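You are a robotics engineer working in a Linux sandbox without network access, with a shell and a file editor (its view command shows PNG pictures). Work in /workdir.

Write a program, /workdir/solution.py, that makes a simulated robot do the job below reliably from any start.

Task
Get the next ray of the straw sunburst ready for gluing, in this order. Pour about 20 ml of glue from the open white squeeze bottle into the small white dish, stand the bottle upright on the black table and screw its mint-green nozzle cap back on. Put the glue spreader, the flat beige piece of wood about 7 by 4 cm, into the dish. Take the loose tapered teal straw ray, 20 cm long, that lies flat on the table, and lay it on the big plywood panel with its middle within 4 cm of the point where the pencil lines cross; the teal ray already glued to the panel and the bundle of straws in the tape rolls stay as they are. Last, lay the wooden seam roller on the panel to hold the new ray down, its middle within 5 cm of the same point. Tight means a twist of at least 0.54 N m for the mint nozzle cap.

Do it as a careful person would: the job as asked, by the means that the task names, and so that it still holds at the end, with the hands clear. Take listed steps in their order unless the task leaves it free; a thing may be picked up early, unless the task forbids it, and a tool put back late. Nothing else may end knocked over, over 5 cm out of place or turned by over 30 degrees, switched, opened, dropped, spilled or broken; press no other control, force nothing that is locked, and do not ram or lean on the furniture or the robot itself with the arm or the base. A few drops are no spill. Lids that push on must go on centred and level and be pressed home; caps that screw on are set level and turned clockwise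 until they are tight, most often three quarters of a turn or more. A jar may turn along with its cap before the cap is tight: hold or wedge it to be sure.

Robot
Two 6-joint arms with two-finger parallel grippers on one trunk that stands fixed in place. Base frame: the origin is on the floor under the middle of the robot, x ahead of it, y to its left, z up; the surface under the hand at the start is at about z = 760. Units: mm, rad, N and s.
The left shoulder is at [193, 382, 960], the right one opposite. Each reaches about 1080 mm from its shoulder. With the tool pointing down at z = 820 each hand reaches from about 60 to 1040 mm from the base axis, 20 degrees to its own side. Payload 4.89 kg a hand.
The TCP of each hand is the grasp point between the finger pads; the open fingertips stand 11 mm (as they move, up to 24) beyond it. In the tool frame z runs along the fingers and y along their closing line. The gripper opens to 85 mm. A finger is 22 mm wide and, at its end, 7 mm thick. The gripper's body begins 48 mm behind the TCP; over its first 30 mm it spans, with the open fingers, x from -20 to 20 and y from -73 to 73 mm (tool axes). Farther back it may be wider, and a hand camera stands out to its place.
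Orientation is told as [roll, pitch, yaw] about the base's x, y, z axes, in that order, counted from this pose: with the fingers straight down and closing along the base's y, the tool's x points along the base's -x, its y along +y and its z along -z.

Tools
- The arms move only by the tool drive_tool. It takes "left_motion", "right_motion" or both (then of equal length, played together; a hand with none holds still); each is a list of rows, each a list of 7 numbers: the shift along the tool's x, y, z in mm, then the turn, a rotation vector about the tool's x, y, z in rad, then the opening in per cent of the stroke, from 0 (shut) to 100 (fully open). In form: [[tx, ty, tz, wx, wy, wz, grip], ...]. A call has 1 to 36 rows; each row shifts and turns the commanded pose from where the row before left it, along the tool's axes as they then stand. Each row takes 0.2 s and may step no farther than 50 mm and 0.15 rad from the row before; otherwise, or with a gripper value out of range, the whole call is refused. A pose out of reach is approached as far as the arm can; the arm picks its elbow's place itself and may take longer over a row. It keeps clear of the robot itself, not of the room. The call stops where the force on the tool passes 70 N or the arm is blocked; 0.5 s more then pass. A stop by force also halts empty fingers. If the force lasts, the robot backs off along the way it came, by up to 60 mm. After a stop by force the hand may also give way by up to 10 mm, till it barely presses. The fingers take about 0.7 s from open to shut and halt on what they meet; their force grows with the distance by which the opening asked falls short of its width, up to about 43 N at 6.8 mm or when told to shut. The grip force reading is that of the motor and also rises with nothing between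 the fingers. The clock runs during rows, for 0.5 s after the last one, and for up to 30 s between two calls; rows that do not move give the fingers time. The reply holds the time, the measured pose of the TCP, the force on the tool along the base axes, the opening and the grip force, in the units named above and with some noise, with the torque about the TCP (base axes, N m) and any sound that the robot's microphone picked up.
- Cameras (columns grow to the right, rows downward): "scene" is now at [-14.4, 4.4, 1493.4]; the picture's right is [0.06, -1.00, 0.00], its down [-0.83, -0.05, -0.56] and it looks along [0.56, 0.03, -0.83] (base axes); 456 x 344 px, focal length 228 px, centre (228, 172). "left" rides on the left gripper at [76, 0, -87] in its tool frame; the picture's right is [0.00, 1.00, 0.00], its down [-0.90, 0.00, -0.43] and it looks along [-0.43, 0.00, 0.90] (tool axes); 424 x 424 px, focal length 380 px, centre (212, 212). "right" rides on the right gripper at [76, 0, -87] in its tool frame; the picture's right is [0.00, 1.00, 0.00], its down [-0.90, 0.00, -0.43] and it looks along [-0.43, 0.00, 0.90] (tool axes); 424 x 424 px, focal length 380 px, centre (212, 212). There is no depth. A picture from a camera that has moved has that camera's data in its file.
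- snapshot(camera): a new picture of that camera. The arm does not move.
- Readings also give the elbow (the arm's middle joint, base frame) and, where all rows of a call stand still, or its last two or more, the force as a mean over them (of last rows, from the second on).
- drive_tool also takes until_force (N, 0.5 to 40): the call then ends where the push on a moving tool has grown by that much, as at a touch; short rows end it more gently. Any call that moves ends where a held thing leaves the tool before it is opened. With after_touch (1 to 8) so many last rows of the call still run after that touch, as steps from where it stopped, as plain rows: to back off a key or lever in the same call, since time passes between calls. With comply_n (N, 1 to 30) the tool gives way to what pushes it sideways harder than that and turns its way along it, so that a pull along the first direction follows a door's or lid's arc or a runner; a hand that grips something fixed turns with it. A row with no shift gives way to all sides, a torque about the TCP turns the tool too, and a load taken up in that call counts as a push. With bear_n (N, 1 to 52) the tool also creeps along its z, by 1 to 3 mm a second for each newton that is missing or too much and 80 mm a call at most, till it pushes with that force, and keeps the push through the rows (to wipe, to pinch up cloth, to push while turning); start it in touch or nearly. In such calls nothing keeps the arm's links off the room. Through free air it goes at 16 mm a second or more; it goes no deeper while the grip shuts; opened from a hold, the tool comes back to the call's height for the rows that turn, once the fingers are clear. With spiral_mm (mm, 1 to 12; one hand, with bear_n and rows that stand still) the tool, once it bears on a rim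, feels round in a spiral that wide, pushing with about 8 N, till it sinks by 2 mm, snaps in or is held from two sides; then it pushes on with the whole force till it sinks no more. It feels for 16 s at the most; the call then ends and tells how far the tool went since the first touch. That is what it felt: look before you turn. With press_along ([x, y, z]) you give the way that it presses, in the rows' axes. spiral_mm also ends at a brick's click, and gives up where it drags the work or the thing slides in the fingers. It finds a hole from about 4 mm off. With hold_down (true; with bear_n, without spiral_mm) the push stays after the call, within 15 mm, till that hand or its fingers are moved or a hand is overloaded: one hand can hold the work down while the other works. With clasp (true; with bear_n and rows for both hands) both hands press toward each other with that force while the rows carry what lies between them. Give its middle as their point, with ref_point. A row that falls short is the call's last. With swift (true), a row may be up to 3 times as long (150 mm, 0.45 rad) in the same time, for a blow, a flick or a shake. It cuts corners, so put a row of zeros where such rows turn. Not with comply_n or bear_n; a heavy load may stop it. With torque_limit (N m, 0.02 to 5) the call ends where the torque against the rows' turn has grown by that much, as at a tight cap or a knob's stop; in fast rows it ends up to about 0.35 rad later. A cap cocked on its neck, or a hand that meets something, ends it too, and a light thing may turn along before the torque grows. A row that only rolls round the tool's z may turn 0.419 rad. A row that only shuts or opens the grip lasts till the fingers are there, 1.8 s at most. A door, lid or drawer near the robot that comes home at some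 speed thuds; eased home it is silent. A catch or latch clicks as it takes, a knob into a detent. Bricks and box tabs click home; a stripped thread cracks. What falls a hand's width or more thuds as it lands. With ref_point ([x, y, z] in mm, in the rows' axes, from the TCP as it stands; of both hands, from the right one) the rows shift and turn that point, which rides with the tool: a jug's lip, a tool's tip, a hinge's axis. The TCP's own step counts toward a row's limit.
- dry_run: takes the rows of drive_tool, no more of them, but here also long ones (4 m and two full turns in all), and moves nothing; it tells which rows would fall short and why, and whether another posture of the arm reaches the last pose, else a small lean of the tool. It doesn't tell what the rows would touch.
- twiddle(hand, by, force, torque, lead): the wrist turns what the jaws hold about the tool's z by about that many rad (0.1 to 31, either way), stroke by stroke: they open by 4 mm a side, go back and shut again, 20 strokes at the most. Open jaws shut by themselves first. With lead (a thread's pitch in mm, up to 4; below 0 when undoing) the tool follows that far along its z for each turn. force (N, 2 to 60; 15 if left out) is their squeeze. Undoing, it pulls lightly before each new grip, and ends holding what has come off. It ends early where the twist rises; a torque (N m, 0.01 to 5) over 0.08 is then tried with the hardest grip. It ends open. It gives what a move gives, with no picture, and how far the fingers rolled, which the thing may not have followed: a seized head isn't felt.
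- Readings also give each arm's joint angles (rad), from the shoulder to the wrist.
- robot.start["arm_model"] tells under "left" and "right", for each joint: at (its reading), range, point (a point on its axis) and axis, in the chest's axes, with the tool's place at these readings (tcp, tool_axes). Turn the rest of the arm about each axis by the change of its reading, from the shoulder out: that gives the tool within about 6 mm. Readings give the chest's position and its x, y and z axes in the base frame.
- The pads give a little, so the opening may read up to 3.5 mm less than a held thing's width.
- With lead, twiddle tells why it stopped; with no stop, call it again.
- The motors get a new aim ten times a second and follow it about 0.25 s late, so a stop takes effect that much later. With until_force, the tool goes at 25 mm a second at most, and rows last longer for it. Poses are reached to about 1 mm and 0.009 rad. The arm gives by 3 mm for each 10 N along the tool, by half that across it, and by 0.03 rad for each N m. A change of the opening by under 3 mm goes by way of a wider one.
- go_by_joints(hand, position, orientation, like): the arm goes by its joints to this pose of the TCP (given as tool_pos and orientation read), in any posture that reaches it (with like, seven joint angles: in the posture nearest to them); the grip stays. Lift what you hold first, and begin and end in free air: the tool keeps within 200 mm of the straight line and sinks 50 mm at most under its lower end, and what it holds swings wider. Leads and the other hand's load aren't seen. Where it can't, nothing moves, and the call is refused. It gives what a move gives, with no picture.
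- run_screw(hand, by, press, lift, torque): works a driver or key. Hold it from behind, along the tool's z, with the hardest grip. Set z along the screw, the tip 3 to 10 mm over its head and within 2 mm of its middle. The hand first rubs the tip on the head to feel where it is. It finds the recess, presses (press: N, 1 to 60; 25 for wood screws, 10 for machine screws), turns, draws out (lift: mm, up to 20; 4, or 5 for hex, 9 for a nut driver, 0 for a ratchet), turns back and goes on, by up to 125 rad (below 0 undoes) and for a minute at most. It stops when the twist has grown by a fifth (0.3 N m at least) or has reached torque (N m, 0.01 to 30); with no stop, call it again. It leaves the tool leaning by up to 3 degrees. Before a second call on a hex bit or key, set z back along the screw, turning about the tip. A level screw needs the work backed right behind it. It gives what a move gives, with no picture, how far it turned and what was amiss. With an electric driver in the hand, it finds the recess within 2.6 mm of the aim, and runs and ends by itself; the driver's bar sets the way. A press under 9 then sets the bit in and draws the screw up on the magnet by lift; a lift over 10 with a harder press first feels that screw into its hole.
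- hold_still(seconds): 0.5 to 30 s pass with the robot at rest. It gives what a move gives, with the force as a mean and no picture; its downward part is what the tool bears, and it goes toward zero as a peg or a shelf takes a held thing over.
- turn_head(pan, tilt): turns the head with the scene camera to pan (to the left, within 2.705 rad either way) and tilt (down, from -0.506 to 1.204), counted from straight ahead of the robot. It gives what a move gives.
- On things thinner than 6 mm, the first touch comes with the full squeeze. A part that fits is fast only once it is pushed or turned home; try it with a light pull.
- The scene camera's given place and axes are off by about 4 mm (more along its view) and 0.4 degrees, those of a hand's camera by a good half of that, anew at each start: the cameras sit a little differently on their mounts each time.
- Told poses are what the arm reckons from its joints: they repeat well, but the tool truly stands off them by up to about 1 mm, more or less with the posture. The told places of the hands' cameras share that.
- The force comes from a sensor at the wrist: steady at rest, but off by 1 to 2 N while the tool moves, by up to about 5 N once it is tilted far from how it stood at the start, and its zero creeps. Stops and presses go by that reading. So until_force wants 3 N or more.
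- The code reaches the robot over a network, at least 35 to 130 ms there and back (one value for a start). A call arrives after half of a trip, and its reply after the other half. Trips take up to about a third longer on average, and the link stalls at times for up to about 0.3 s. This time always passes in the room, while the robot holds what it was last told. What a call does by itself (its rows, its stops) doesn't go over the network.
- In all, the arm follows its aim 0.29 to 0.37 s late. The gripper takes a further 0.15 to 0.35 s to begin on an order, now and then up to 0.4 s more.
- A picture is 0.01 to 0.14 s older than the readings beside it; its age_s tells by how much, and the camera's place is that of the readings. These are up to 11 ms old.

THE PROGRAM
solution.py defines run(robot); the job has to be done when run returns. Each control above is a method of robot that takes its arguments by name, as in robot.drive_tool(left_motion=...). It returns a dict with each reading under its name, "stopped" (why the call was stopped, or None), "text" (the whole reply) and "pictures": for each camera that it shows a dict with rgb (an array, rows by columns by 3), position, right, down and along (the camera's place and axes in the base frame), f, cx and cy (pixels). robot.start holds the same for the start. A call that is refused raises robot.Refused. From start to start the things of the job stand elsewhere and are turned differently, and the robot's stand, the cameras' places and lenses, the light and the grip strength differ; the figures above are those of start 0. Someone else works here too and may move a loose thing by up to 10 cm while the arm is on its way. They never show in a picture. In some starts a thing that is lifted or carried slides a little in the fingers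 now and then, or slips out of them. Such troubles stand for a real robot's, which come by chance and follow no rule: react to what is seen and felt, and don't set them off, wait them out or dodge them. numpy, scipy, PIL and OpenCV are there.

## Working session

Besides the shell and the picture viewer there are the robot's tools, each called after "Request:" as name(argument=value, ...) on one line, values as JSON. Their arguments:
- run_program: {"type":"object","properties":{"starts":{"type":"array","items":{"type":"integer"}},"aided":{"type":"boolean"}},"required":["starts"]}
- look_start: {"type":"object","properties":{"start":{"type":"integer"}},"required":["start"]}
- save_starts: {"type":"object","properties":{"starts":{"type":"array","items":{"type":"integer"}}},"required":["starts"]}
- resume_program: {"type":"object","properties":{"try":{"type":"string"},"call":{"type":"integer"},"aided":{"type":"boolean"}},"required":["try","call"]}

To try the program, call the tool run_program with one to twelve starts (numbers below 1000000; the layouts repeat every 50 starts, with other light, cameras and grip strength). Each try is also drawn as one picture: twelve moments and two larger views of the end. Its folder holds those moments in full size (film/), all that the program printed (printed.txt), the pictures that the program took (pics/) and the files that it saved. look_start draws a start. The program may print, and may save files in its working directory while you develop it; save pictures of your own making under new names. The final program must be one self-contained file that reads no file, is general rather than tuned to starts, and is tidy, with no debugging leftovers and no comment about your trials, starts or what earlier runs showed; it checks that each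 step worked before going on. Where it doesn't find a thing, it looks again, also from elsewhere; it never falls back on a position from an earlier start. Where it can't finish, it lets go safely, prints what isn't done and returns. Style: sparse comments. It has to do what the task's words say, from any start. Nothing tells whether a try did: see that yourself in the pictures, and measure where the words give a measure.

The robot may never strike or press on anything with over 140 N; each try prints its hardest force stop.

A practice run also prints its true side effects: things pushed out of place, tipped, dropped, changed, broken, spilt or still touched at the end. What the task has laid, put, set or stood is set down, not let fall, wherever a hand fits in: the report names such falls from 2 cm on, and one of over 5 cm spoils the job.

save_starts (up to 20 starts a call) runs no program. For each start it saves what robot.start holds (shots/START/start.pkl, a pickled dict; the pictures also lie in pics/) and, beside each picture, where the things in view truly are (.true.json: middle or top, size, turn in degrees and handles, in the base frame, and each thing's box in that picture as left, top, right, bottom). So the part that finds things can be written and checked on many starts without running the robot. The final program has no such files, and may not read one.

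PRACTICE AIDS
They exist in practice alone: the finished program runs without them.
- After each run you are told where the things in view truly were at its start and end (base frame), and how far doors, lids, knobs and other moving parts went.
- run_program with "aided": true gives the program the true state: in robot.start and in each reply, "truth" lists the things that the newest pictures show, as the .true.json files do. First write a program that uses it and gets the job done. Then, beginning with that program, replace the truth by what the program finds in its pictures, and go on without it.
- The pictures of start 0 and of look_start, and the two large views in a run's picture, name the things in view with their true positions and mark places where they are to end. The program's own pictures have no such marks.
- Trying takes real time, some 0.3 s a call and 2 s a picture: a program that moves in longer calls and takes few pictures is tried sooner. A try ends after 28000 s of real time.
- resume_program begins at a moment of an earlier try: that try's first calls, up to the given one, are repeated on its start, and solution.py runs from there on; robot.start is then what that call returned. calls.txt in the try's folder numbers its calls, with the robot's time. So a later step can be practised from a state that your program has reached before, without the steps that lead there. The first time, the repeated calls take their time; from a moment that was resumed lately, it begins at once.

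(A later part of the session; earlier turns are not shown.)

View /workdir/tmp.png

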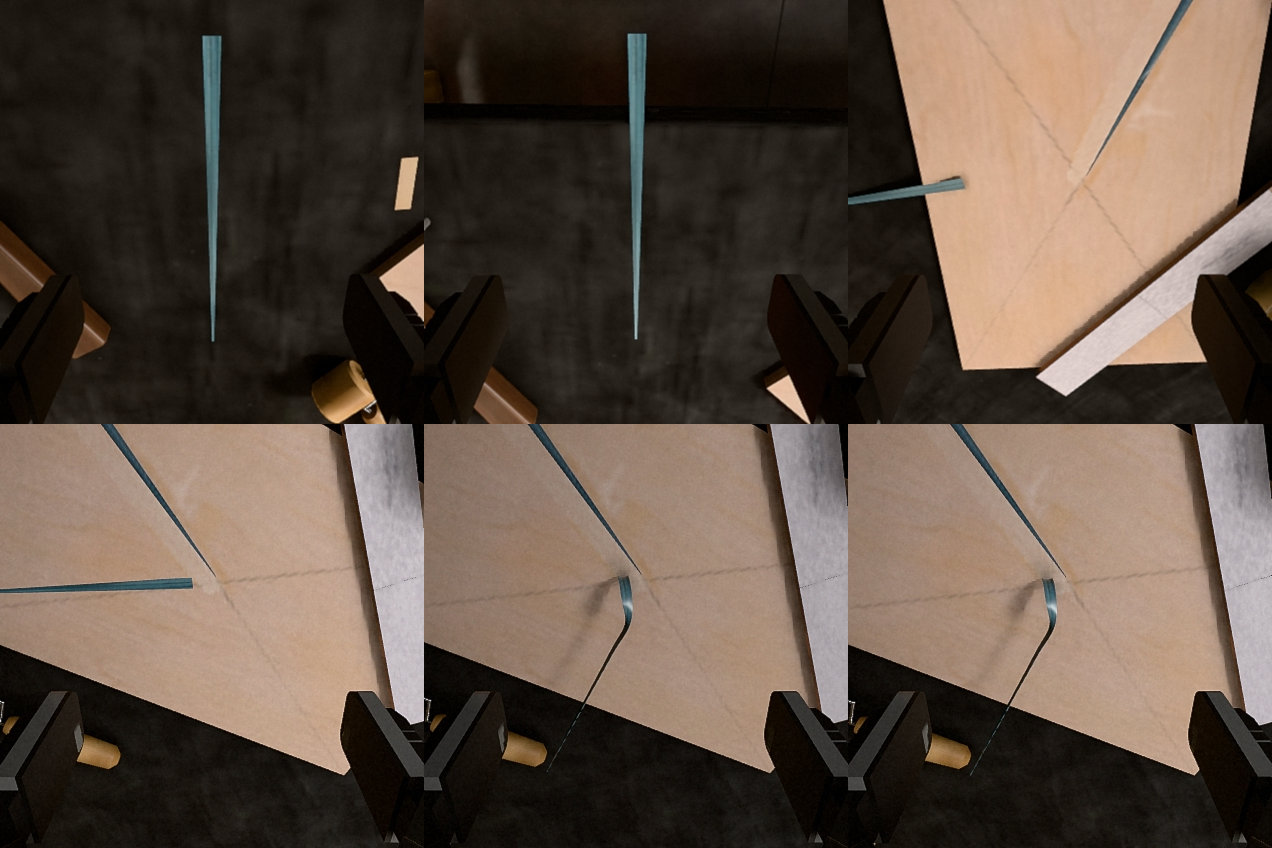

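```bash
cd /workdir; ls runs/040_start348/film; cat runs/040_start348/pics/287_right.json; echo; cat runs/040_start348/pics/297_left.json; echo; sed -n 225,236p runs/040_start348/calls.txt; python3 - <<'E'
from PIL import Image
fs=['316_right','320_left','322_left','325_right','336_left','346_left','348_left','355_right','359_left']
im=Image.new('RGB',(424*3,424*3))
for i,f in enumerate(fs):
    im.paste(Image.open(f'runs/040_start348/pics/{f}.png'),(424*(i%3),424*(i//3)))
im.save('tmp.png')
E
```

```text
00_0s.png
01_49s.png
02_81s.png
03_111s.png
04_139s.png
05_179s.png
06_249s.png
07_322s.png
08_402s.png
09_498s.png
10_616s.png
11_740s.png
{"position": [634.8, 116.4, 1048.2], "right": [-0.6776, 0.7354, -0.0001], "down": [0.6634, 0.6113, 0.4317], "along": [0.3174, 0.2924, -0.902], "f": 380.0, "cx": 212.0, "cy": 212.0, "age_s": 0.116}
{"position": [613.7, 224.1, 1048.0], "right": [0.3327, 0.943, 0.0033], "down": [0.8517, -0.3019, 0.4284], "along": [0.4049, -0.1397, -0.9036], "f": 380.0, "cx": 212.0, "cy": 212.0, "age_s": 0.121}
225 398.5 s snapshot
226 399.9 s drive_tool
227 402.4 s drive_tool
228 402.6 s snapshot
229 407.0 s drive_tool
230 407.1 s snapshot
231 410.2 s drive_tool
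232 410.3 s snapshot
233 412.4 s drive_tool
234 414.6 s drive_tool
235 418.1 s drive_tool
236 419.4 s drive_tool
```

View /workdir/tmp.png

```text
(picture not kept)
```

```bash
cd /workdir; cat src/b_see.py
```

```text
class View:
    """A hand camera's picture, sorted into colours against the black table."""

    def __init__(self, picture, opening):
        self.origin = np.array(picture['position'], float)
        self.axes = np.array([picture[k] for k in ('right', 'down', 'along')], float)
        self.f, self.middle = picture['f'], np.array([picture['cx'], picture['cy']])
        self.rgb = np.asarray(picture['rgb'], np.float32)
        self.grey = self.rgb.mean(2)
        self.seen = self.past_fingers(self.grey.shape, opening)
        r, g, b = np.moveaxis(cv2.GaussianBlur(self.rgb, (0, 0), 0.8), 2, 0)
        value, least = np.maximum(np.maximum(r, g), b), np.minimum(np.minimum(r, g), b)
        split = cv2.threshold(value[self.seen].astype(np.uint8), 0, 1, cv2.THRESH_OTSU)[0]
        table = np.percentile(value[self.seen & (value <= split)], 60)
        bright = value > min(1.5 * table + 75, 190)
        self.masks = {
            'thing': (value > 1.8 * table + 25) | (value - least > 0.4 * table + 14) | (g > 1.35 * r + 5),
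            'white': bright & (r < 1.25 * b) & (g < 1.12 * r) & (b < 1.2 * r),
            'mint': (g > 1.05 * r + 6) & (b > 1.03 * r) & (g > 0.97 * b) & (g > table + 20),
            'teal': (b > 1.2 * r + 7) & (b > 0.97 * g) & ((b > table + 10) | (g > 1.5 * r + 8)),
            'beige': bright & (r > 0.98 * b) & (r < 1.75 * b) & (r > 0.97 * g),
            'wood': (r > 1.3 * b + 12) & (r > 1.08 * g) & (r < 1.9 * g) & (r > table + 18),
        }
        self.masks['wood'] |= ndimage.binary_closing(self.masks['wood'], iterations=4) & self.masks['thing']
        light = self.seen & (value > split)
        tint = (b + 20) / (r + 20)
        tint /= np.median(tint[light])
        black = (value < 0.3 * np.median(value[light])) & (g < 1.35 * r + 5)
        self.masks.update({'teal or beige': self.masks['teal'] | self.masks['beige'],
                           'bluer': (tint > 1.16) & ~black, 'yellower': tint < 0.87})

    def past_fingers(self, shape, opening):
        seen = np.ones(shape, np.uint8)
        half, tip = opening / 2, fingertip(opening)
        outline = [(half - 1, tip + 1), (half + 9, tip + 1), (half + 32, -48), (half - 2, -48)]
        axes = np.array([[0, 1, 0], [-0.903, 0, -0.43], [-0.43, 0, 0.903]])
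        for side in (-1, 1):
            d = (np.array([(x, side * y, z) for x in (-12, 12) for y, z in outline]) - CAMERA_AT) @ axes.T
            corners = self.middle + self.f * d[:, :2] / d[:, 2:]
            cv2.fillConvexPoly(seen, cv2.convexHull(corners.astype(np.int32)), 0)
        return seen > 0

    def sample(self, image, points, outside=0.0):
        d = (points - self.origin) @ self.axes.T
        uv = (self.middle - 0.5 + self.f * d[..., :2] / np.maximum(d[..., 2:], 1)).astype(np.float32)
        return cv2.remap(image.astype(np.float32), uv[..., 0], uv[..., 1], cv2.INTER_LINEAR,
                         borderValue=outside)

    def surely(self, colour, points):
        return self.sample(self.masks[colour] & self.seen, points)

    def maybe(self, colour, points):
        return self.sample(self.masks[colour] | ~self.seen, points, 1.0)

    def aim(self):
        """Where the picture's middle meets the table."""
        return (self.origin + self.axes[2] * (TABLE - self.origin[2]) / self.axes[2, 2])[:2]


class Mosaic:
    """Several views taken together, for a flat thing too big for one."""

    def __init__(self, views):
        self.views = views

    def surely(self, colour, points):
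        return np.max([view.surely(colour, points) for view in self.views], axis=0)

    def maybe(self, colour, points):
        return np.min([view.maybe(colour, points) for view in self.views], axis=0)


def plane(centre, half, step):
    """A function that gives a square grid of points at any height."""
    offsets = np.arange(-int(half / step), int(half / step) + 1) * step
    x, y = np.meshgrid(centre[0] + offsets, centre[1] + offsets, indexing='ij')
    return lambda z: np.dstack([x, y, np.full_like(x, z)])


def look_up(values, grid, points):
    """The values of a square grid's cells nearest to the points."""
    cells = (points - grid[0, 0, :2]) / norm(grid[1, 0] - grid[0, 0])
    return ndimage.map_coordinates(values, cells.T, order=0, mode='nearest')


def box(u0, u1, half, taper=0.0, aside=0.0):
    return lambda u, v: np.maximum(np.maximum(u0 - u, u - u1), abs(v - aside) - half + taper * u)


def disc(radius):
    return lambda u, v: np.hypot(u, v) - radius


class Shape:
    """Outlines as signed distances: the colour is wanted inside each and not in a band round it."""

    def __init__(self, colour, height, parts, size, period, enough, step=3.0, band=(3, 9), foil=None, strict=1):
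        self.colour, self.z, self.parts, self.size = colour, TABLE + height, parts, size
        self.period, self.enough, self.step, self.band = period, enough, step, band
        self.foil, self.strict = foil or colour, strict

    def kernels(self, step, angle):
        grid = plane((0, 0), self.size + self.band[1], step)(0)
        distances = [part(grid @ heading(angle), grid @ heading(angle + np.pi / 2)) for part in self.parts]
        nearest = np.min(distances, axis=0)
        for d in distances:
            inner = np.clip(0.5 - d / step, 0, 1)
            outer = np.clip(0.5 + np.minimum(nearest - self.band[0], self.band[1] - d) / step, 0, 1)
            yield [(k / k.sum()).astype(np.float32) for k in (inner, outer)]

    def scores(self, view, grid, step, angles):
        inside, outside = view.surely(self.colour, grid(self.z)), self.strict * view.maybe(self.foil, grid(self.z))
        for angle in angles:
            yield np.min([cv2.filter2D(inside, -1, inner) - cv2.filter2D(outside, -1, outer)
                          for inner, outer in self.kernels(step, angle)], axis=0)

    def best(self, view, centre, half, step, angles):
        edge = int((self.size + self.band[1]) / step)
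        grid = plane(centre, half + edge * step, step)
        found = (-np.inf, None, None)
        for angle, score in zip(angles, self.scores(view, grid, step, angles)):
            score = ndimage.gaussian_filter(score, 0.7)[edge:-edge, edge:-edge]
            if score.max() > found[0]:
                i, j = np.add(np.unravel_index(score.argmax(), score.shape), edge)
                found = (score.max(), grid(0)[i, j, :2], angle)
        return found

    def match(self, view, near=None, within=420, facing=None):
        """(score, middle, heading) of the best match."""
        near = view.aim() if near is None else near
        pitch = 1.6 * self.step / self.size
        angles = np.arange(0, self.period, pitch) if self.period else [0.0]
        if facing is not None:
            angles = facing + np.arange(-0.35, 0.35, pitch)
        _, xy, angle = self.best(view, near, within, self.step, angles)
        angles = angle + pitch * np.linspace(-1, 1, 9) if self.period else [0.0]
        return self.best(view, xy, 3 * self.step, self.step / 3, angles)


class Mouth(Shape):
    """The bottle's mouth: a thin white ring round a darker hole."""

    def scores(self, view, grid, step, angles):
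        points, score = grid(self.z), 0
        white = view.grey * (view.seen & ~view.masks['mint'] & ~view.masks['wood'])
        for angle in np.linspace(0, 2 * np.pi, 20, endpoint=False):
            ring = view.sample(white, points + 16.1 * heading(angle))
            for radius, weight in ((12.5, 0.7), (20, 0.3)):
                beside = view.sample(view.grey, points + radius * heading(angle))
                score = score + weight * np.clip(4 * (ring - beside) / (ring + 40), -1, 1)
        yield score / 20


RAY_OUTLINE = [box(-100, 100, 2.6, 0.02)]
# The wheel's two sides count by themselves, which tells the roller from other tools' handles.
ROLLER_OUTLINE = [box(-72, 35, 12), box(49, 80, 19), box(51, 78, 3.5, aside=15.5), box(51, 78, 3.5, aside=-15.5)]
SHAPES = {
    'bottle': Mouth('white', BOTTLE_HEIGHT, None, 1, 0, 0.58, 1.5),
    'dish': Shape('white', 24, [disc(DISH_RADIUS)], 47, 0, 0.72, 2.0),
    'cap': Shape('mint', 15, [disc(CAP_RADIUS)], 22, 0, 0.72, 2.0),
    'spreader': Shape('beige', 3, [box(-34, 34, 16)], 38, np.pi, 0.78),
    'roller': Shape('wood', 14, ROLLER_OUTLINE, 82, 2 * np.pi, 0.62, 4.0, (5, 11)),
    'ray': Shape('teal', 0, RAY_OUTLINE, 101, 2 * np.pi, 0.5, foil='teal or beige', strict=2),
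}
PANEL_OUTLINE = box(-201, 201, 125)
PANEL = Shape('beige', 9, [PANEL_OUTLINE], 237, np.pi, 0.5, 7.0, (5, 25))
ON_PANEL = {'ray': Shape('bluer', 9, RAY_OUTLINE, 101, 2 * np.pi, 0.4),
            'roller': Shape('yellower', 23, ROLLER_OUTLINE, 82, 2 * np.pi, 0.4, 4.0, (7, 13))}


def distance_to(outline, middle, angle, points):
    offset = points[..., :2] - middle
    return outline(offset @ heading(angle)[:2], offset @ heading(angle + np.pi / 2)[:2])


def pencil_cross(view, middle, angle):
    """Where the two pencilled diagonals meet, near the panel's middle; None if they don't show."""
    along, aside = np.arange(-110, 110, 1.0), np.arange(-30, 30, 0.5)
    normals, offsets = [], []
    for diagonal in (angle + np.arctan2(125, 201), angle - np.arctan2(125, 201)):
        lines = []
        for a in diagonal + deg(np.arange(-4, 4.1, 0.5)):
            points = at(middle, PANEL_TOP) + along[:, None, None] * heading(a) \
                + aside[:, None] * heading(a + np.pi / 2)
            ridge = ndimage.gaussian_filter1d(view.sample(view.grey, points), 2, axis=1, order=2)
            ridge = np.clip(ridge, -0.4, 0.4) * (view.sample(view.seen, points) > 0.99)
            profile = ridge.mean(0)[8:-8]
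            lines.append((profile.max(), aside[8 + profile.argmax()], a))
        strength, offset, a = max(lines)
        if strength < 0.08:
            return None
        normals.append(heading(a + np.pi / 2)[:2])
        offsets.append(offset)
    return middle + np.linalg.solve(normals, offsets)


def spokes(middle, radii, heights, angles):
    """Points on a surface of revolution, one row for each angle."""
    return np.dstack([middle[0] + np.outer(np.cos(angles), radii), middle[1] + np.outer(np.sin(angles), radii),
                      np.broadcast_to(heights, (len(angles), len(radii)))])


def fit_rim(view, near, facing, radius_play):
    """The dish's middle from the arc of its rim toward a heading, and the share of that arc that shows."""
    angles, circle = facing + deg(np.arange(-99, 100, 3)), np.append(near, DISH_RADIUS)
    for play in (9, 2.5):
        points = spokes(circle, circle[2] + np.arange(-play, play, 0.1), TABLE + DISH_HEIGHT, angles)
        fall = -ndimage.gaussian_filter1d(view.sample(view.grey, points), 4, axis=1, order=1)
        edge = points[np.arange(len(angles)), fall.argmax(1), :2]
        fit = least_squares(lambda c: norm(edge - c[:2], axis=1) - c[2], circle, loss='cauchy', f_scale=0.5,
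                            bounds=np.array([-1, 1])[:, None] * (np.inf, np.inf, radius_play) + (0, 0, DISH_RADIUS))
        circle = fit.x
    return circle[:2], np.mean((abs(fit.fun) < 0.8) & (fall.max(1) > 0.8))


def new_at_rim(view, before, dish):
    """The points of a beige thing that has come to lie over or against the dish's rim, or None."""
    grid = plane(dish, 120, 2.0)(TABLE + DISH_HEIGHT)
    beyond = norm(grid[..., :2] - dish, axis=2) - DISH_RADIUS
    new = (view.surely('beige', grid) > 0.5) & ~ndimage.binary_dilation(before.maybe('thing', grid) > 0.5)
    labels = ndimage.label(ndimage.binary_opening(new & (beyond > 3), np.ones((3, 3))))[0]
    patches = [grid[labels == label][:, :2] for label in np.unique(labels[beyond < 14]) if label]
    return max((points for points in patches if 30 < len(points) < 650), key=len, default=None)


def held_spreader(view, top, angle):
    """The middle of the spreader in the fingers, from its ends and the sides of its near half."""
    tint = np.log((view.rgb[..., 0] + 12) / (view.rgb[..., 2] + 12))

    def off_centre(line, direction, half):
        out = half + np.arange(-9, 9, 0.1)
        edges = [ndimage.gaussian_filter1d(view.sample(tint, line[:, None] + out[:, None] * way).mean(0), 5, order=1)
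                 for way in (direction, -direction)]
        first, second = (out[edge.argmin()] for edge in edges)
        return direction * (first - second) / 2 if abs(first + second - 2 * half) < 7 else 0

    along, aside, spread = heading(angle), heading(angle + np.pi / 2), np.linspace(-6, 6, 13)[:, None]
    return (top + off_centre(top + spread * aside, along, 34) + off_centre(top + (spread - 24) * along, aside, 16))[:2]


def edge_across(view):
    """The strength of a sharp edge that crosses the upper middle of the picture."""
    rows, columns = view.grey.shape
    strip = np.log(view.grey[:2 * rows // 3, 3 * columns // 8:5 * columns // 8] + 40)
    fine, coarse = (ndimage.gaussian_filter(strip, (width, 3), order=(1, 0)) for width in (1.5, 6))
    return np.percentile(abs(fine - coarse)[6:-6].max(0), 25)


def glue_in_dish(view, near):
    """The dish's middle and its content in ml, from the glue's edge on the far wall; None where unseen."""
    far = bearing(near - view.origin[:2])
    middle, share = fit_rim(view, near, far, 0.01)
    if share < 0.45:
        return None, None
    heights = np.arange(7, 23, 0.1)
    radii = DISH_FOOT + DISH_FLARE * heights
    wall = view.sample(np.log1p(view.grey), spokes(middle, radii, TABLE + heights, far + deg(np.arange(-42, 54))))
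    fall = -ndimage.gaussian_filter1d(wall.reshape(8, 12, -1).mean(1), 4, axis=1, order=1)
    # The topmost clear edge counts; a lower one is the border of the wall's shadow on the glue.
    least = np.maximum(0.35 * fall.max(1, keepdims=True), max(0.35 * np.median(fall.max(1)), 0.004))
    edges = (fall == ndimage.maximum_filter1d(fall, 9, axis=1)) & (fall > least)
    if edges.any(1).sum() < 3:
        return middle, None
    radius = np.median((edges * radii).max(1)[edges.any(1)])
    return middle, np.pi * (radius ** 3 - DISH_FOOT ** 3) / (3000 * DISH_FLARE)


class Space:
    """Where tall things may stand: bulky columns that no picture has shown to be bare table."""
    STEP = 15.0

    def __init__(self):
        self.corner = np.array([350, -550, TABLE + 35])
        self.points = self.corner + self.STEP * np.moveaxis(np.indices((56, 112, 16)), 0, -1)
        self.free = np.zeros(self.points.shape[:3], bool)
        self.sighted = np.zeros_like(self.free)
        self.clearance = None

    def carve(self, view):
        # Small dark patches may be the inside of a hollow thing.
        patches = ndimage.label(view.seen & ~ndimage.binary_dilation(view.masks['thing'], iterations=3))[0]
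        areas = np.bincount(patches.ravel()) * ((view.origin[2] - TABLE) / view.f) ** 2
        points = self.points.reshape(len(self.points), -1, 3)
        self.free |= view.sample((patches > 0) & (areas[patches] > 15000), points).reshape(self.free.shape) > 0.5
        self.sighted |= view.sample(view.seen, points).reshape(self.free.shape) > 0.5

    def update(self, panel, known):
        hull = ~self.free & self.sighted[..., :1] & (distance_to(PANEL_OUTLINE, *panel, self.points) > 15)
        away = np.min([norm(self.points[..., :2] - xy, axis=-1) for xy in known], axis=0, initial=np.inf)
        solid = np.logical_and.accumulate(hull & (away > 65), axis=2)
        solid = ndimage.binary_opening(solid, (norm(plane((0, 0), 2, 1)(0), axis=2) < 2.3)[..., None])
        # What is tall may overhang its foot.
        tall = np.broadcast_to(solid[..., 6:7], solid.shape)
        tall = ndimage.binary_dilation(tall, np.ones((3, 3, 1)), iterations=4, mask=hull & self.sighted & (away > 25))
        solid |= np.logical_or.accumulate(tall[..., ::-1], axis=2)[..., ::-1]
        self.clearance = ndimage.distance_transform_edt(~solid) * self.STEP

    def crowding(self, hand, p, R, load, posts):
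        """How deep the arm and its load (balls in the tool frame) come into tall things and posts."""
        found = posture(hand, p, R)
        if found is None:
            return np.inf
        balls = [(p + R @ offset, radius) for offset, radius in HAND_BALLS + list(load)]
        points, radii = map(np.array, zip(*balls, *((point, 55) for point in found[1])))
        cells = (points - self.corner) / self.STEP
        room = ndimage.map_coordinates(self.clearance, cells.T, order=1, mode='nearest')
        room += self.STEP * np.maximum(cells[:, 2] - self.free.shape[2], 0)
        for xy, radius, height in posts:
            beside, above = norm(points[:, :2] - xy, axis=1) - radius, points[:, 2] - TABLE - height
            room = np.minimum(room, np.hypot(np.maximum(beside, 0), np.maximum(above, 0)))
        return np.maximum(radii + 15 - room, 0).sum()


HAND_BALLS = [((0, 0, 0), 25), ((0, 42, -55), 25), ((0, -42, -55), 25), (CAMERA_AT, 30),
              ((-45, 0, -100), 28), ((0, 0, -120), 42), ((0, 0, -180), 42), ((0, 0, -242), 50)]
```

```bash
cd /workdir; cat src/c_hand.py src/d_bench.py
```

```text
class Link:
    """The robot and its newest readings."""

    def __init__(self, robot):
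        self.robot, self.readings = robot, robot.start

    def call(self, control, **arguments):
        try:
            reply = getattr(self.robot, control)(**arguments)
        except self.robot.Refused as refusal:
            raise Trouble(f'{control} was refused: {refusal}')
        if 'left_tool_pos' in reply:
            self.readings = reply
        return reply

    def wait(self, seconds):
        return self.call('hold_still', seconds=seconds)


class Hand:
    def __init__(self, link, name):
        self.link, self.name = link, name
        self.asked = STROKE
        self.taken_at = self.width = None

    def read(self, what):
        return np.array(self.link.readings[f'{self.name}_{what}'], float)

    def pose(self):
        return self.read('tool_pos'), Rotation.from_euler('xyz', self.read('orientation')).as_matrix() @ FINGERS_DOWN

    def opening(self):
        return float(self.read('opening'))

    def motion(self, steps, opening):
        return {f'{self.name}_motion': [[*map(float, step), 100 * opening / STROKE] for step in steps]}

    def drive(self, steps, **options):
        """Plays rows of six numbers; returns why the call was stopped, or None."""
        for first in range(0, len(steps), 36):
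            reply = self.link.call('drive_tool', **self.motion(steps[first:first + 36], self.asked), **options)
            if reply['stopped']:
                if 'left the tool' in reply['stopped']:
                    self.taken_at = None
                return reply['stopped']
        if self.holds() and abs(self.opening() - self.width) > 3.5:
            self.width = self.opening()
            return 'the held thing slid in the fingers'
        return None

    def steps(self, way, step, angle):
        p, R = self.pose()
        steps = []
        for goal, facing in way:
            spin = Rotation.from_matrix(R.T @ facing).as_rotvec()
            count = max(1, int(np.ceil(max(norm(goal - p) / step, norm(spin) / angle))))
            for _ in range(count):
                steps.append([*R.T @ (goal - p) / count, *spin / count])
                R = R @ Rotation.from_rotvec(spin / count).as_matrix()
            p = goal
        return steps

    def go(self, *way, step=40.0, angle=0.12):
        """Straight moves through the poses."""
        stopped = self.drive(self.steps(way, step, angle))
        if stopped or norm(self.pose()[0] - way[-1][0]) > 12:
            raise Trouble(f'the {self.name} hand did not get through: {stopped or "out of reach"}')

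    def shift(self, by, step=30.0):
        p, R = self.pose()
        self.go((p + by, R), step=step)

    def feel(self, by, force=4.0, step=4.0):
        """Moves on until a touch; tells whether there was one."""
        p, R = self.pose()
        return bool(self.drive(self.steps([(p + by, R)], step, 0.1), until_force=force))

    def by_joints(self, p, R, count=None):
        """Poses on the way to p, R with all joints turning evenly."""
        if posture(self.name, p, R) is None:
            raise Trouble(f'the {self.name} hand cannot reach {p.round()}')
        start, end = np.delete(self.read('joint angles'), 2), posture(self.name, p, R)[0]
        count = count or int(max(np.max(abs(end - start) * [18, 18, 14, 9, 9, 8]), 1))
        return [pose_at(self.name, start + (end - start) * k / count) for k in range(1, count)]

    def travel(self, *way):
        """A move by the joints through free air, then straight on through further poses."""
        self.go(*self.by_joints(*way[0]), *way, step=48, angle=0.145)

    def reaches(self, way):
        """Whether the open hand could go through the poses without meeting the robot itself."""
        steps = self.steps(self.by_joints(*way[0], 14) + way, 1000, np.pi)
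        return f'{self.name} hand would fall short' not in self.link.call('dry_run', **self.motion(steps, STROKE))

    def rise(self, z):
        """Goes up to the height z, drawing in toward the shoulder where the reach runs out."""
        p, R = self.pose()
        if p[2] < z - 5:
            inward = heading(bearing(shoulder(self.name) - p))
            self.go((next((goal for goal in (at(p, z) + d * inward for d in range(0, 300, 15))
                           if margin(self.name, (goal, R)) > 0.1), at(p, z)), R))

    def grip(self, width):
        self.asked = width
        self.drive([np.zeros(6)])
        return self.opening()

    def take(self, least, most):
        """Shuts the fingers; tells whether they hold a thing of such a width."""
        self.width = self.grip(0)
        self.taken_at = self.pose() if least < self.width < most else None
        return self.holds()

    def holds(self):
        return self.taken_at is not None and self.opening() > 0.3

    def release(self, width):
        self.taken_at = None
        self.grip(width)

    def twist(self, by, step, **options):
        count = max(1, int(np.ceil(abs(by) / step)))
        return self.drive([(0, 0, 0, 0, 0, by / count)] * count, **options)

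    def look(self):
        return View(self.link.call('snapshot', camera=self.name)['pictures'][self.name], self.opening())


CRUISE = TABLE + 330
REST = {'left': np.array([380.0, 600.0, TABLE + 380]), 'right': np.array([350.0, -480.0, TABLE + 380])}
SURVEY = {'right': [(480, 30), (480, -260)], 'left': [(480, 230), (480, 900), (480, 620)]}
LOW_VIEW = np.array([420.0, 440.0, TABLE + 230]), tool(0, deg(25))
SEARCH = [np.array([x, y], float) for x in (560, 880) for y in (-300, -50, 200, 450, 700, 900)]
SEARCH_HEIGHT = 410.0
POSTS = {'bottle': (35, 185), 'dish': (47, 27), 'cap': (21, 52)}


def cheapest(options, cost, what, fits=lambda option: True):
    costs = [cost(option) for option in options]
    for index in np.argsort(costs, kind='stable')[:40]:
        if np.isfinite(costs[index]) and fits(options[index]):
            return options[index]
    raise Trouble(f'there is no way to {what}')


class Bench:
    """The two hands and what is known of the table."""

    def __init__(self, robot):
        self.link = Link(robot)
        self.hands = {name: Hand(self.link, name) for name in ('left', 'right')}
        self.left, self.right = self.hands.values()
        self.space = Space()
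        self.places = {}
        self.panel = self.edge = None

    def rest(self, hand):
        if norm(hand.pose()[0] - REST[hand.name]) > 20:
            hand.rise(CRUISE)
            hand.travel((REST[hand.name], tool(0)))

    def take_turn(self, name):
        """The named hand, with the other one out of its way."""
        self.rest(self.right if name == 'left' else self.left)
        return self.hands[name]

    def nearer_hand(self, xy):
        return self.take_turn('left' if xy[1] > 50 else 'right')

    def approach(self, hand, p, R):
        """Comes down from above to a pose in free air."""
        here, facing = hand.pose()
        if norm(here - p) > 160 or np.trace(facing.T @ R) < 2.9:
            hand.rise(CRUISE - 50)
            inward = heading(bearing(shoulder(hand.name) - p))
            ups = [at(p, max(p[2], CRUISE - 50)) + d * inward for d in range(0, 300, 15)]
            hand.travel((next((up for up in ups if margin(hand.name, (up, R)) > 0.08), p), R), (p, R))
        else:
            hand.go((p, R))

    def look_at(self, hand, xy, height=CRUISE - TABLE, swing=0.0):
        """A view from above, leaning outward where the place is far."""
        out = bearing(xy - shoulder(hand.name)[:2])
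        for lean in deg([0, 10, 20, 30, 40, 50]):
            R = tool(out, lean) @ turn('z', swing)
            p = at(xy, TABLE) - height / np.cos(lean) * R[:, 2] + 0.15 * height * R[:, 0]
            if margin(hand.name, (p, R)) > 0.2:
                break
        if not hand.holds():
            hand.asked = STROKE
        self.approach(hand, p, R)
        view = hand.look()
        self.space.carve(view)
        return view

    def match(self, name, view, near, within, facing=None):
        """A thing's best match on the table or, close to its last place only, on the panel."""
        found = [SHAPES[name].match(view, near, within, facing)]
        if found[0][0] < SHAPES[name].enough and name in ON_PANEL and name in self.places:
            found.append(ON_PANEL[name].match(view, self.places[name][0], min(within, 50), facing))
        return max(found, key=lambda match: match[0])

    def spot(self, name, view, near, within):
        score, xy, angle = self.match(name, view, near, within)
        expected = name in self.places and norm(xy - self.places[name][0]) < 25
        if score < SHAPES[name].enough * (0.92 if expected else 1):
            return False
        self.places[name] = xy, angle
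        return True

    def survey(self):
        views = []
        for name, stops in SURVEY.items():
            for xy in stops:
                self.hands[name].travel((at(xy, TABLE + SEARCH_HEIGHT), tool(0)))
                views.append(self.hands[name].look())
                self.space.carve(views[-1])
        self.left.travel(LOW_VIEW)
        self.space.carve(self.left.look())
        for name, shape in SHAPES.items():
            score, xy, angle = max((shape.match(view) for view in views), key=lambda found: found[0])
            if score >= shape.enough:
                self.places[name] = xy, angle
        for xy in [None] + SEARCH:
            if xy is not None:
                views.append(self.look_at(self.nearer_hand(xy), xy, SEARCH_HEIGHT))
            score, middle, angle = PANEL.match(Mosaic(views), (750, 250), 400)
            if score >= PANEL.enough:
                self.panel = middle, angle
                return
        raise Trouble('the panel was not found')

    def find(self, name, hand=None):
        """Looks for a thing where it was last seen, then round that place, then all over the table."""
        last = self.places[name][0] if name in self.places else self.panel[0] + (400, 0)
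        spots = [(last, CRUISE - TABLE, swing) for swing in (0.0, 1.2, -1.2) if name in self.places]
        spots += [(xy, SEARCH_HEIGHT, 0.0) for xy in sorted(SEARCH, key=lambda xy: norm(xy - last))]
        for xy, height, swing in spots:
            if self.spot(name, self.look_at(hand or self.nearer_hand(xy), xy, height, swing), xy, 220):
                # What shows off to one side is checked from straight above.
                now = self.places[name][0]
                if norm(now - xy) < 60 or self.spot(name, self.look_at(hand or self.nearer_hand(now), now), now, 40):
                    return self.places[name]
        raise Trouble(f'the {name} was not found')

    def feel_edge(self):
        """Touches the table's front edge with the shut fingers."""
        hand, (middle, angle) = self.take_turn('right'), self.panel
        front = middle[0] - 201 * abs(np.cos(angle)) - 125 * abs(np.sin(angle))
        hand.asked = 0
        for x in front - np.arange(45, 250, 60):
            self.approach(hand, np.array([x, middle[1] - 270, TABLE + 60]), tool(0))
            if not hand.feel(-48 * UP) and hand.feel(np.array([100.0, 0, 0])):
                self.edge = hand.pose()[0][0] + 11
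                hand.shift(np.array([-20.0, 0, 0]))
                return hand.shift(80 * UP)
            hand.shift(60 * UP)
        raise Trouble("the table's edge was not found")

    def bare_room(self, views, grid):
        """For each point of a grid on the table, how far the nearest thing or the front edge is."""
        taken = ndimage.binary_opening(Mosaic(views).maybe('thing', grid) > 0.5, np.ones((2, 2)))
        taken |= grid[..., 0] < self.edge
        return ndimage.distance_transform_edt(np.pad(~taken, 1))[1:-1, 1:-1] * norm(grid[1, 0] - grid[0, 0])

    def map_tall_things(self):
        self.space.update(self.panel, [self.places[name][0] for name in POSTS if name in self.places])

    def crowding(self, hand, poses, load=(), but=()):
        posts = [(self.places[name][0], *size) for name, size in POSTS.items()
                 if name in self.places and name not in but]
        return sum(self.space.crowding(hand.name, p, R, load, posts) for p, R in poses)

    def strain(self, hand, poses, load=(), but=()):
        """The cost of poses: nearness to the arm's limits and to things."""
        room = margin(hand.name, *poses)
        return np.inf if room < 0.1 else 100 * max(0.4 - room, 0) + self.crowding(hand, poses, load, but)

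    def carry(self, hand, p1, R1, load, but=()):
        """Takes the held thing to a pose, low and level, by the way with most room."""
        p0, R0 = hand.pose()
        swing = bearing((R1 @ R0.T)[:, 0])
        across = heading(bearing(p1 - p0) + np.pi / 2)

        def way(spin, aside, lift):
            return [(p0 + t * (p1 - p0) + aside * np.sin(np.pi * t) * across + lift * min(1, 6 * t, 6 - 6 * t) * UP,
                     turn('z', (t - 1) * spin) @ R1) for t in np.linspace(0, 1, 13)[1:]]

        def cost(option):
            poses = way(*option)
            if margin(hand.name, *poses) < 0.05:
                return np.inf
            if np.abs(np.diff([posture(hand.name, *pose)[0] for pose in [(p0, R0)] + poses], axis=0)).max() > 2:
                return np.inf
            return 0.2 * abs(option[1]) + 0.6 * option[2] + self.crowding(hand, poses, load, but)

        options = list(itertools.product((swing, swing - np.copysign(2 * np.pi, swing)),
                                         (0, 60, -60, 120, -120, 180, -180), (0, 35, 70, 150, 260)))
        hand.go(*way(*cheapest(options, cost, 'carry it')), step=28, angle=0.13)

    def put_back(self, hand):
        p, R = hand.taken_at
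        if norm((hand.pose()[0] - p)[:2]) > 10:
            itself = [name for name, (xy, _) in self.places.items() if norm(xy - p[:2]) < 50]
            with contextlib.suppress(Trouble):
                self.carry(hand, p + 40 * UP, R, [((0, 0, 20), 35)], itself)
        hand.feel(min(p[2] - hand.pose()[0][2] - 5, -5) * UP)

    def let_go(self):
        """Sets held things back down where they were taken, opens the hands and draws them clear."""
        for hand in sorted(self.hands.values(), key=Hand.holds):
            with contextlib.suppress(Trouble):
                if hand.holds() and norm(hand.pose()[0] - hand.taken_at[0]) > 5:
                    self.put_back(hand)
                hand.release(min(hand.opening() + 16, STROKE))
                p, R = hand.pose()
                if p[2] < TABLE + 220:
                    hand.shift(-50 * R[:, 2], step=15)
            with contextlib.suppress(Trouble):
                self.rest(hand)
```

```bash
cd /workdir; cat src/a_geom.py src/g_run.py src/dev.py mk.sh
```

```text
"""Pour glue, cap the bottle, put the spreader in the dish, lay the straw ray and the roller."""
import contextlib
import functools
import itertools

import cv2
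import numpy as np
from scipy import ndimage
from scipy.optimize import least_squares
from scipy.spatial.transform import Rotation

# Sizes in mm. Profiles are (height, radius).
TABLE = 760.0
PANEL_TOP = TABLE + 9
BOTTLE = np.array([(0, 28), (10, 31.5), (20, 34), (35, 35.5), (45, 35), (55, 33), (70, 29.5),
                   (90, 25.3), (110, 21.7), (128, 18.5), (132, 17.3), (146, 17.3)])
BOTTLE_HEIGHT, NECK_RADIUS = BOTTLE[-1]
DISH_HEIGHT, DISH_RADIUS, DISH_FOOT, DISH_FLARE = 26.5, 46.1, 30.75, 0.5
CAP_RADIUS = 21.0

UP = np.array([0.0, 0.0, 1.0])
FINGERS_DOWN = np.diag([-1.0, 1.0, -1.0])
CAMERA_AT = np.array([76.0, 0.0, -87.0])
STROKE = 85.0
JOINT_LOW = np.array([-2.967, -1.658, 0.035, -1.152, -2.967, -3.054])
JOINT_HIGH = np.array([2.967, 1.955, 2.862, 4.765, 2.6, 3.054])  # past 2.6, wide-open fingers meet the wrist
deg = np.radians
norm = np.linalg.norm


class Trouble(Exception):
    """A step did not work."""


def at(xy, z):
    return np.array([xy[0], xy[1], z], float)


def heading(angle):
    return np.array([np.cos(angle), np.sin(angle), 0.0])


def bearing(v):
    return np.arctan2(v[1], v[0])


def wrap(angle):
    return (angle + np.pi) % (2 * np.pi) - np.pi


def turn(axis, angle):
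    c, s = np.cos(angle), np.sin(angle)
    return np.array({'x': [[1, 0, 0], [0, c, -s], [0, s, c]],
                     'y': [[c, 0, s], [0, 1, 0], [-s, 0, c]],
                     'z': [[c, -s, 0], [s, c, 0], [0, 0, 1]]}[axis])


def tool(yaw, lean=0.0, roll=0.0):
    """Fingers down, then leaning toward the heading yaw; the camera is on the rear side."""
    return turn('z', yaw) @ turn('x', roll) @ turn('y', -lean) @ FINGERS_DOWN


def fingertip(opening):
    """How far the fingertips stand beyond the TCP."""
    return 57.15 * np.sqrt(1 - (opening / 114.3 - 0.103) ** 2) - 32.85


def tip_depth(R, opening):
    """How far the lowest corner of the fingers lies under the TCP."""
    return 11 * abs(R[2, 0]) + (opening / 2 + 7) * abs(R[2, 1]) - fingertip(opening) * R[2, 2]


def shoulder(hand):
    return np.array([60.0, 420.0 if hand == 'left' else -420.0, 960.0])


def posture(hand, p, R):
    """Joint angles and the wrist's and elbow's places for a tool pose, or None."""
    s = -1 if hand == 'left' else 1
    base, z = shoulder(hand), R[:, 2]
    wrist = p - 242 * z
    reach = norm((wrist - base)[:2])
    if reach < 140:
        return None
    pan = bearing(wrist - base) - np.arcsin(s * 134 / reach)
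    ahead, across = heading(pan), heading(pan + np.pi / 2)
    link = np.cross(z, across)
    sine = norm(link)
    link /= sine
    knuckle = wrist - 100 * link - s * 134 * across
    u, v = (knuckle - base) @ ahead, (knuckle - base)[2]
    cosine = (u * u + v * v - 425 ** 2 - 392 ** 2) / (2 * 425 * 392)
    if abs(cosine) > 1:
        return None
    bend = np.arccos(cosine)
    lift = np.arctan2(u, v) - np.arctan2(392 * np.sin(bend), 425 + 392 * cosine)
    pitch = (lift + bend - np.arctan2(-link[2], link @ ahead) + 1.335) % (2 * np.pi) - 1.335
    q = np.array([s * pan, lift, bend, pitch, np.arctan2(sine, s * z @ across),
                  np.arctan2(s * np.cross(-link, R[:, 0]) @ z, -link @ R[:, 0])])
    elbow = base + 425 * (np.sin(lift) * ahead + np.cos(lift) * UP)
    return q, [wrist - 100 * link, knuckle, (2 * knuckle + elbow) / 3]


def pose_at(hand, q):
    s = -1 if hand == 'left' else 1
    ahead, across = heading(s * q[0]), heading(s * q[0] + np.pi / 2)
    pitch = q[1] + q[2] - q[3]
    link = np.cos(pitch) * ahead - np.sin(pitch) * UP
    z = np.cos(q[4]) * s * across + np.sin(q[4]) * np.cross(across, link)
    x = -link * np.cos(q[5]) + s * np.sin(q[5]) * np.cross(z, -link)
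    arm = sum(length * (np.sin(a) * ahead + np.cos(a) * UP) for length, a in ((425, q[1]), (392, q[1] + q[2])))
    return shoulder(hand) + arm + s * 134 * across + 100 * link + 242 * z, np.c_[x, np.cross(z, x), z]


def margin(hand, *poses):
    """Least room to a joint limit or a straight wrist over the poses; below 0 is out of reach."""
    room = np.inf
    for p, R in poses:
        found = posture(hand, p, R)
        if found is None:
            return -1.0
        q = found[0]
        room = min(room, (q - JOINT_LOW).min(), (JOINT_HIGH - q).min(), q[4] - 0.1)
    return room


def attempt(bench, step, times=4):
    """Tries a step anew after trouble; tells whether it got done."""
    for _ in range(times):
        try:
            step()
            return True
        except Trouble as trouble:
            print(f'Trouble: {trouble}.')
            bench.let_go()
    return False


def run(robot):
    bench = Bench(robot)
    glue, layout = Glue(bench), Layout(bench)
    steps = [('look over the table', bench.survey),
             ("find the table's edge", bench.feel_edge),
             ('pour the glue and stand the bottle', glue.pour),
             ('screw the cap on', glue.cap_bottle),
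             ('put the spreader in the dish', layout.place_spreader),
             ('lay the ray', layout.lay_ray),
             ('lay the roller on the ray', layout.lay_roller)]
    for index, (_, step) in enumerate(steps):
        if not attempt(bench, step):
            print('Not done: ' + '; '.join(name for name, _ in steps[index:]) + '.')
            return
    print('All done.')
#!/bin/bash
cd /workdir; cat src/*.py "$@" > solution.py; python -m py_compile solution.py
```

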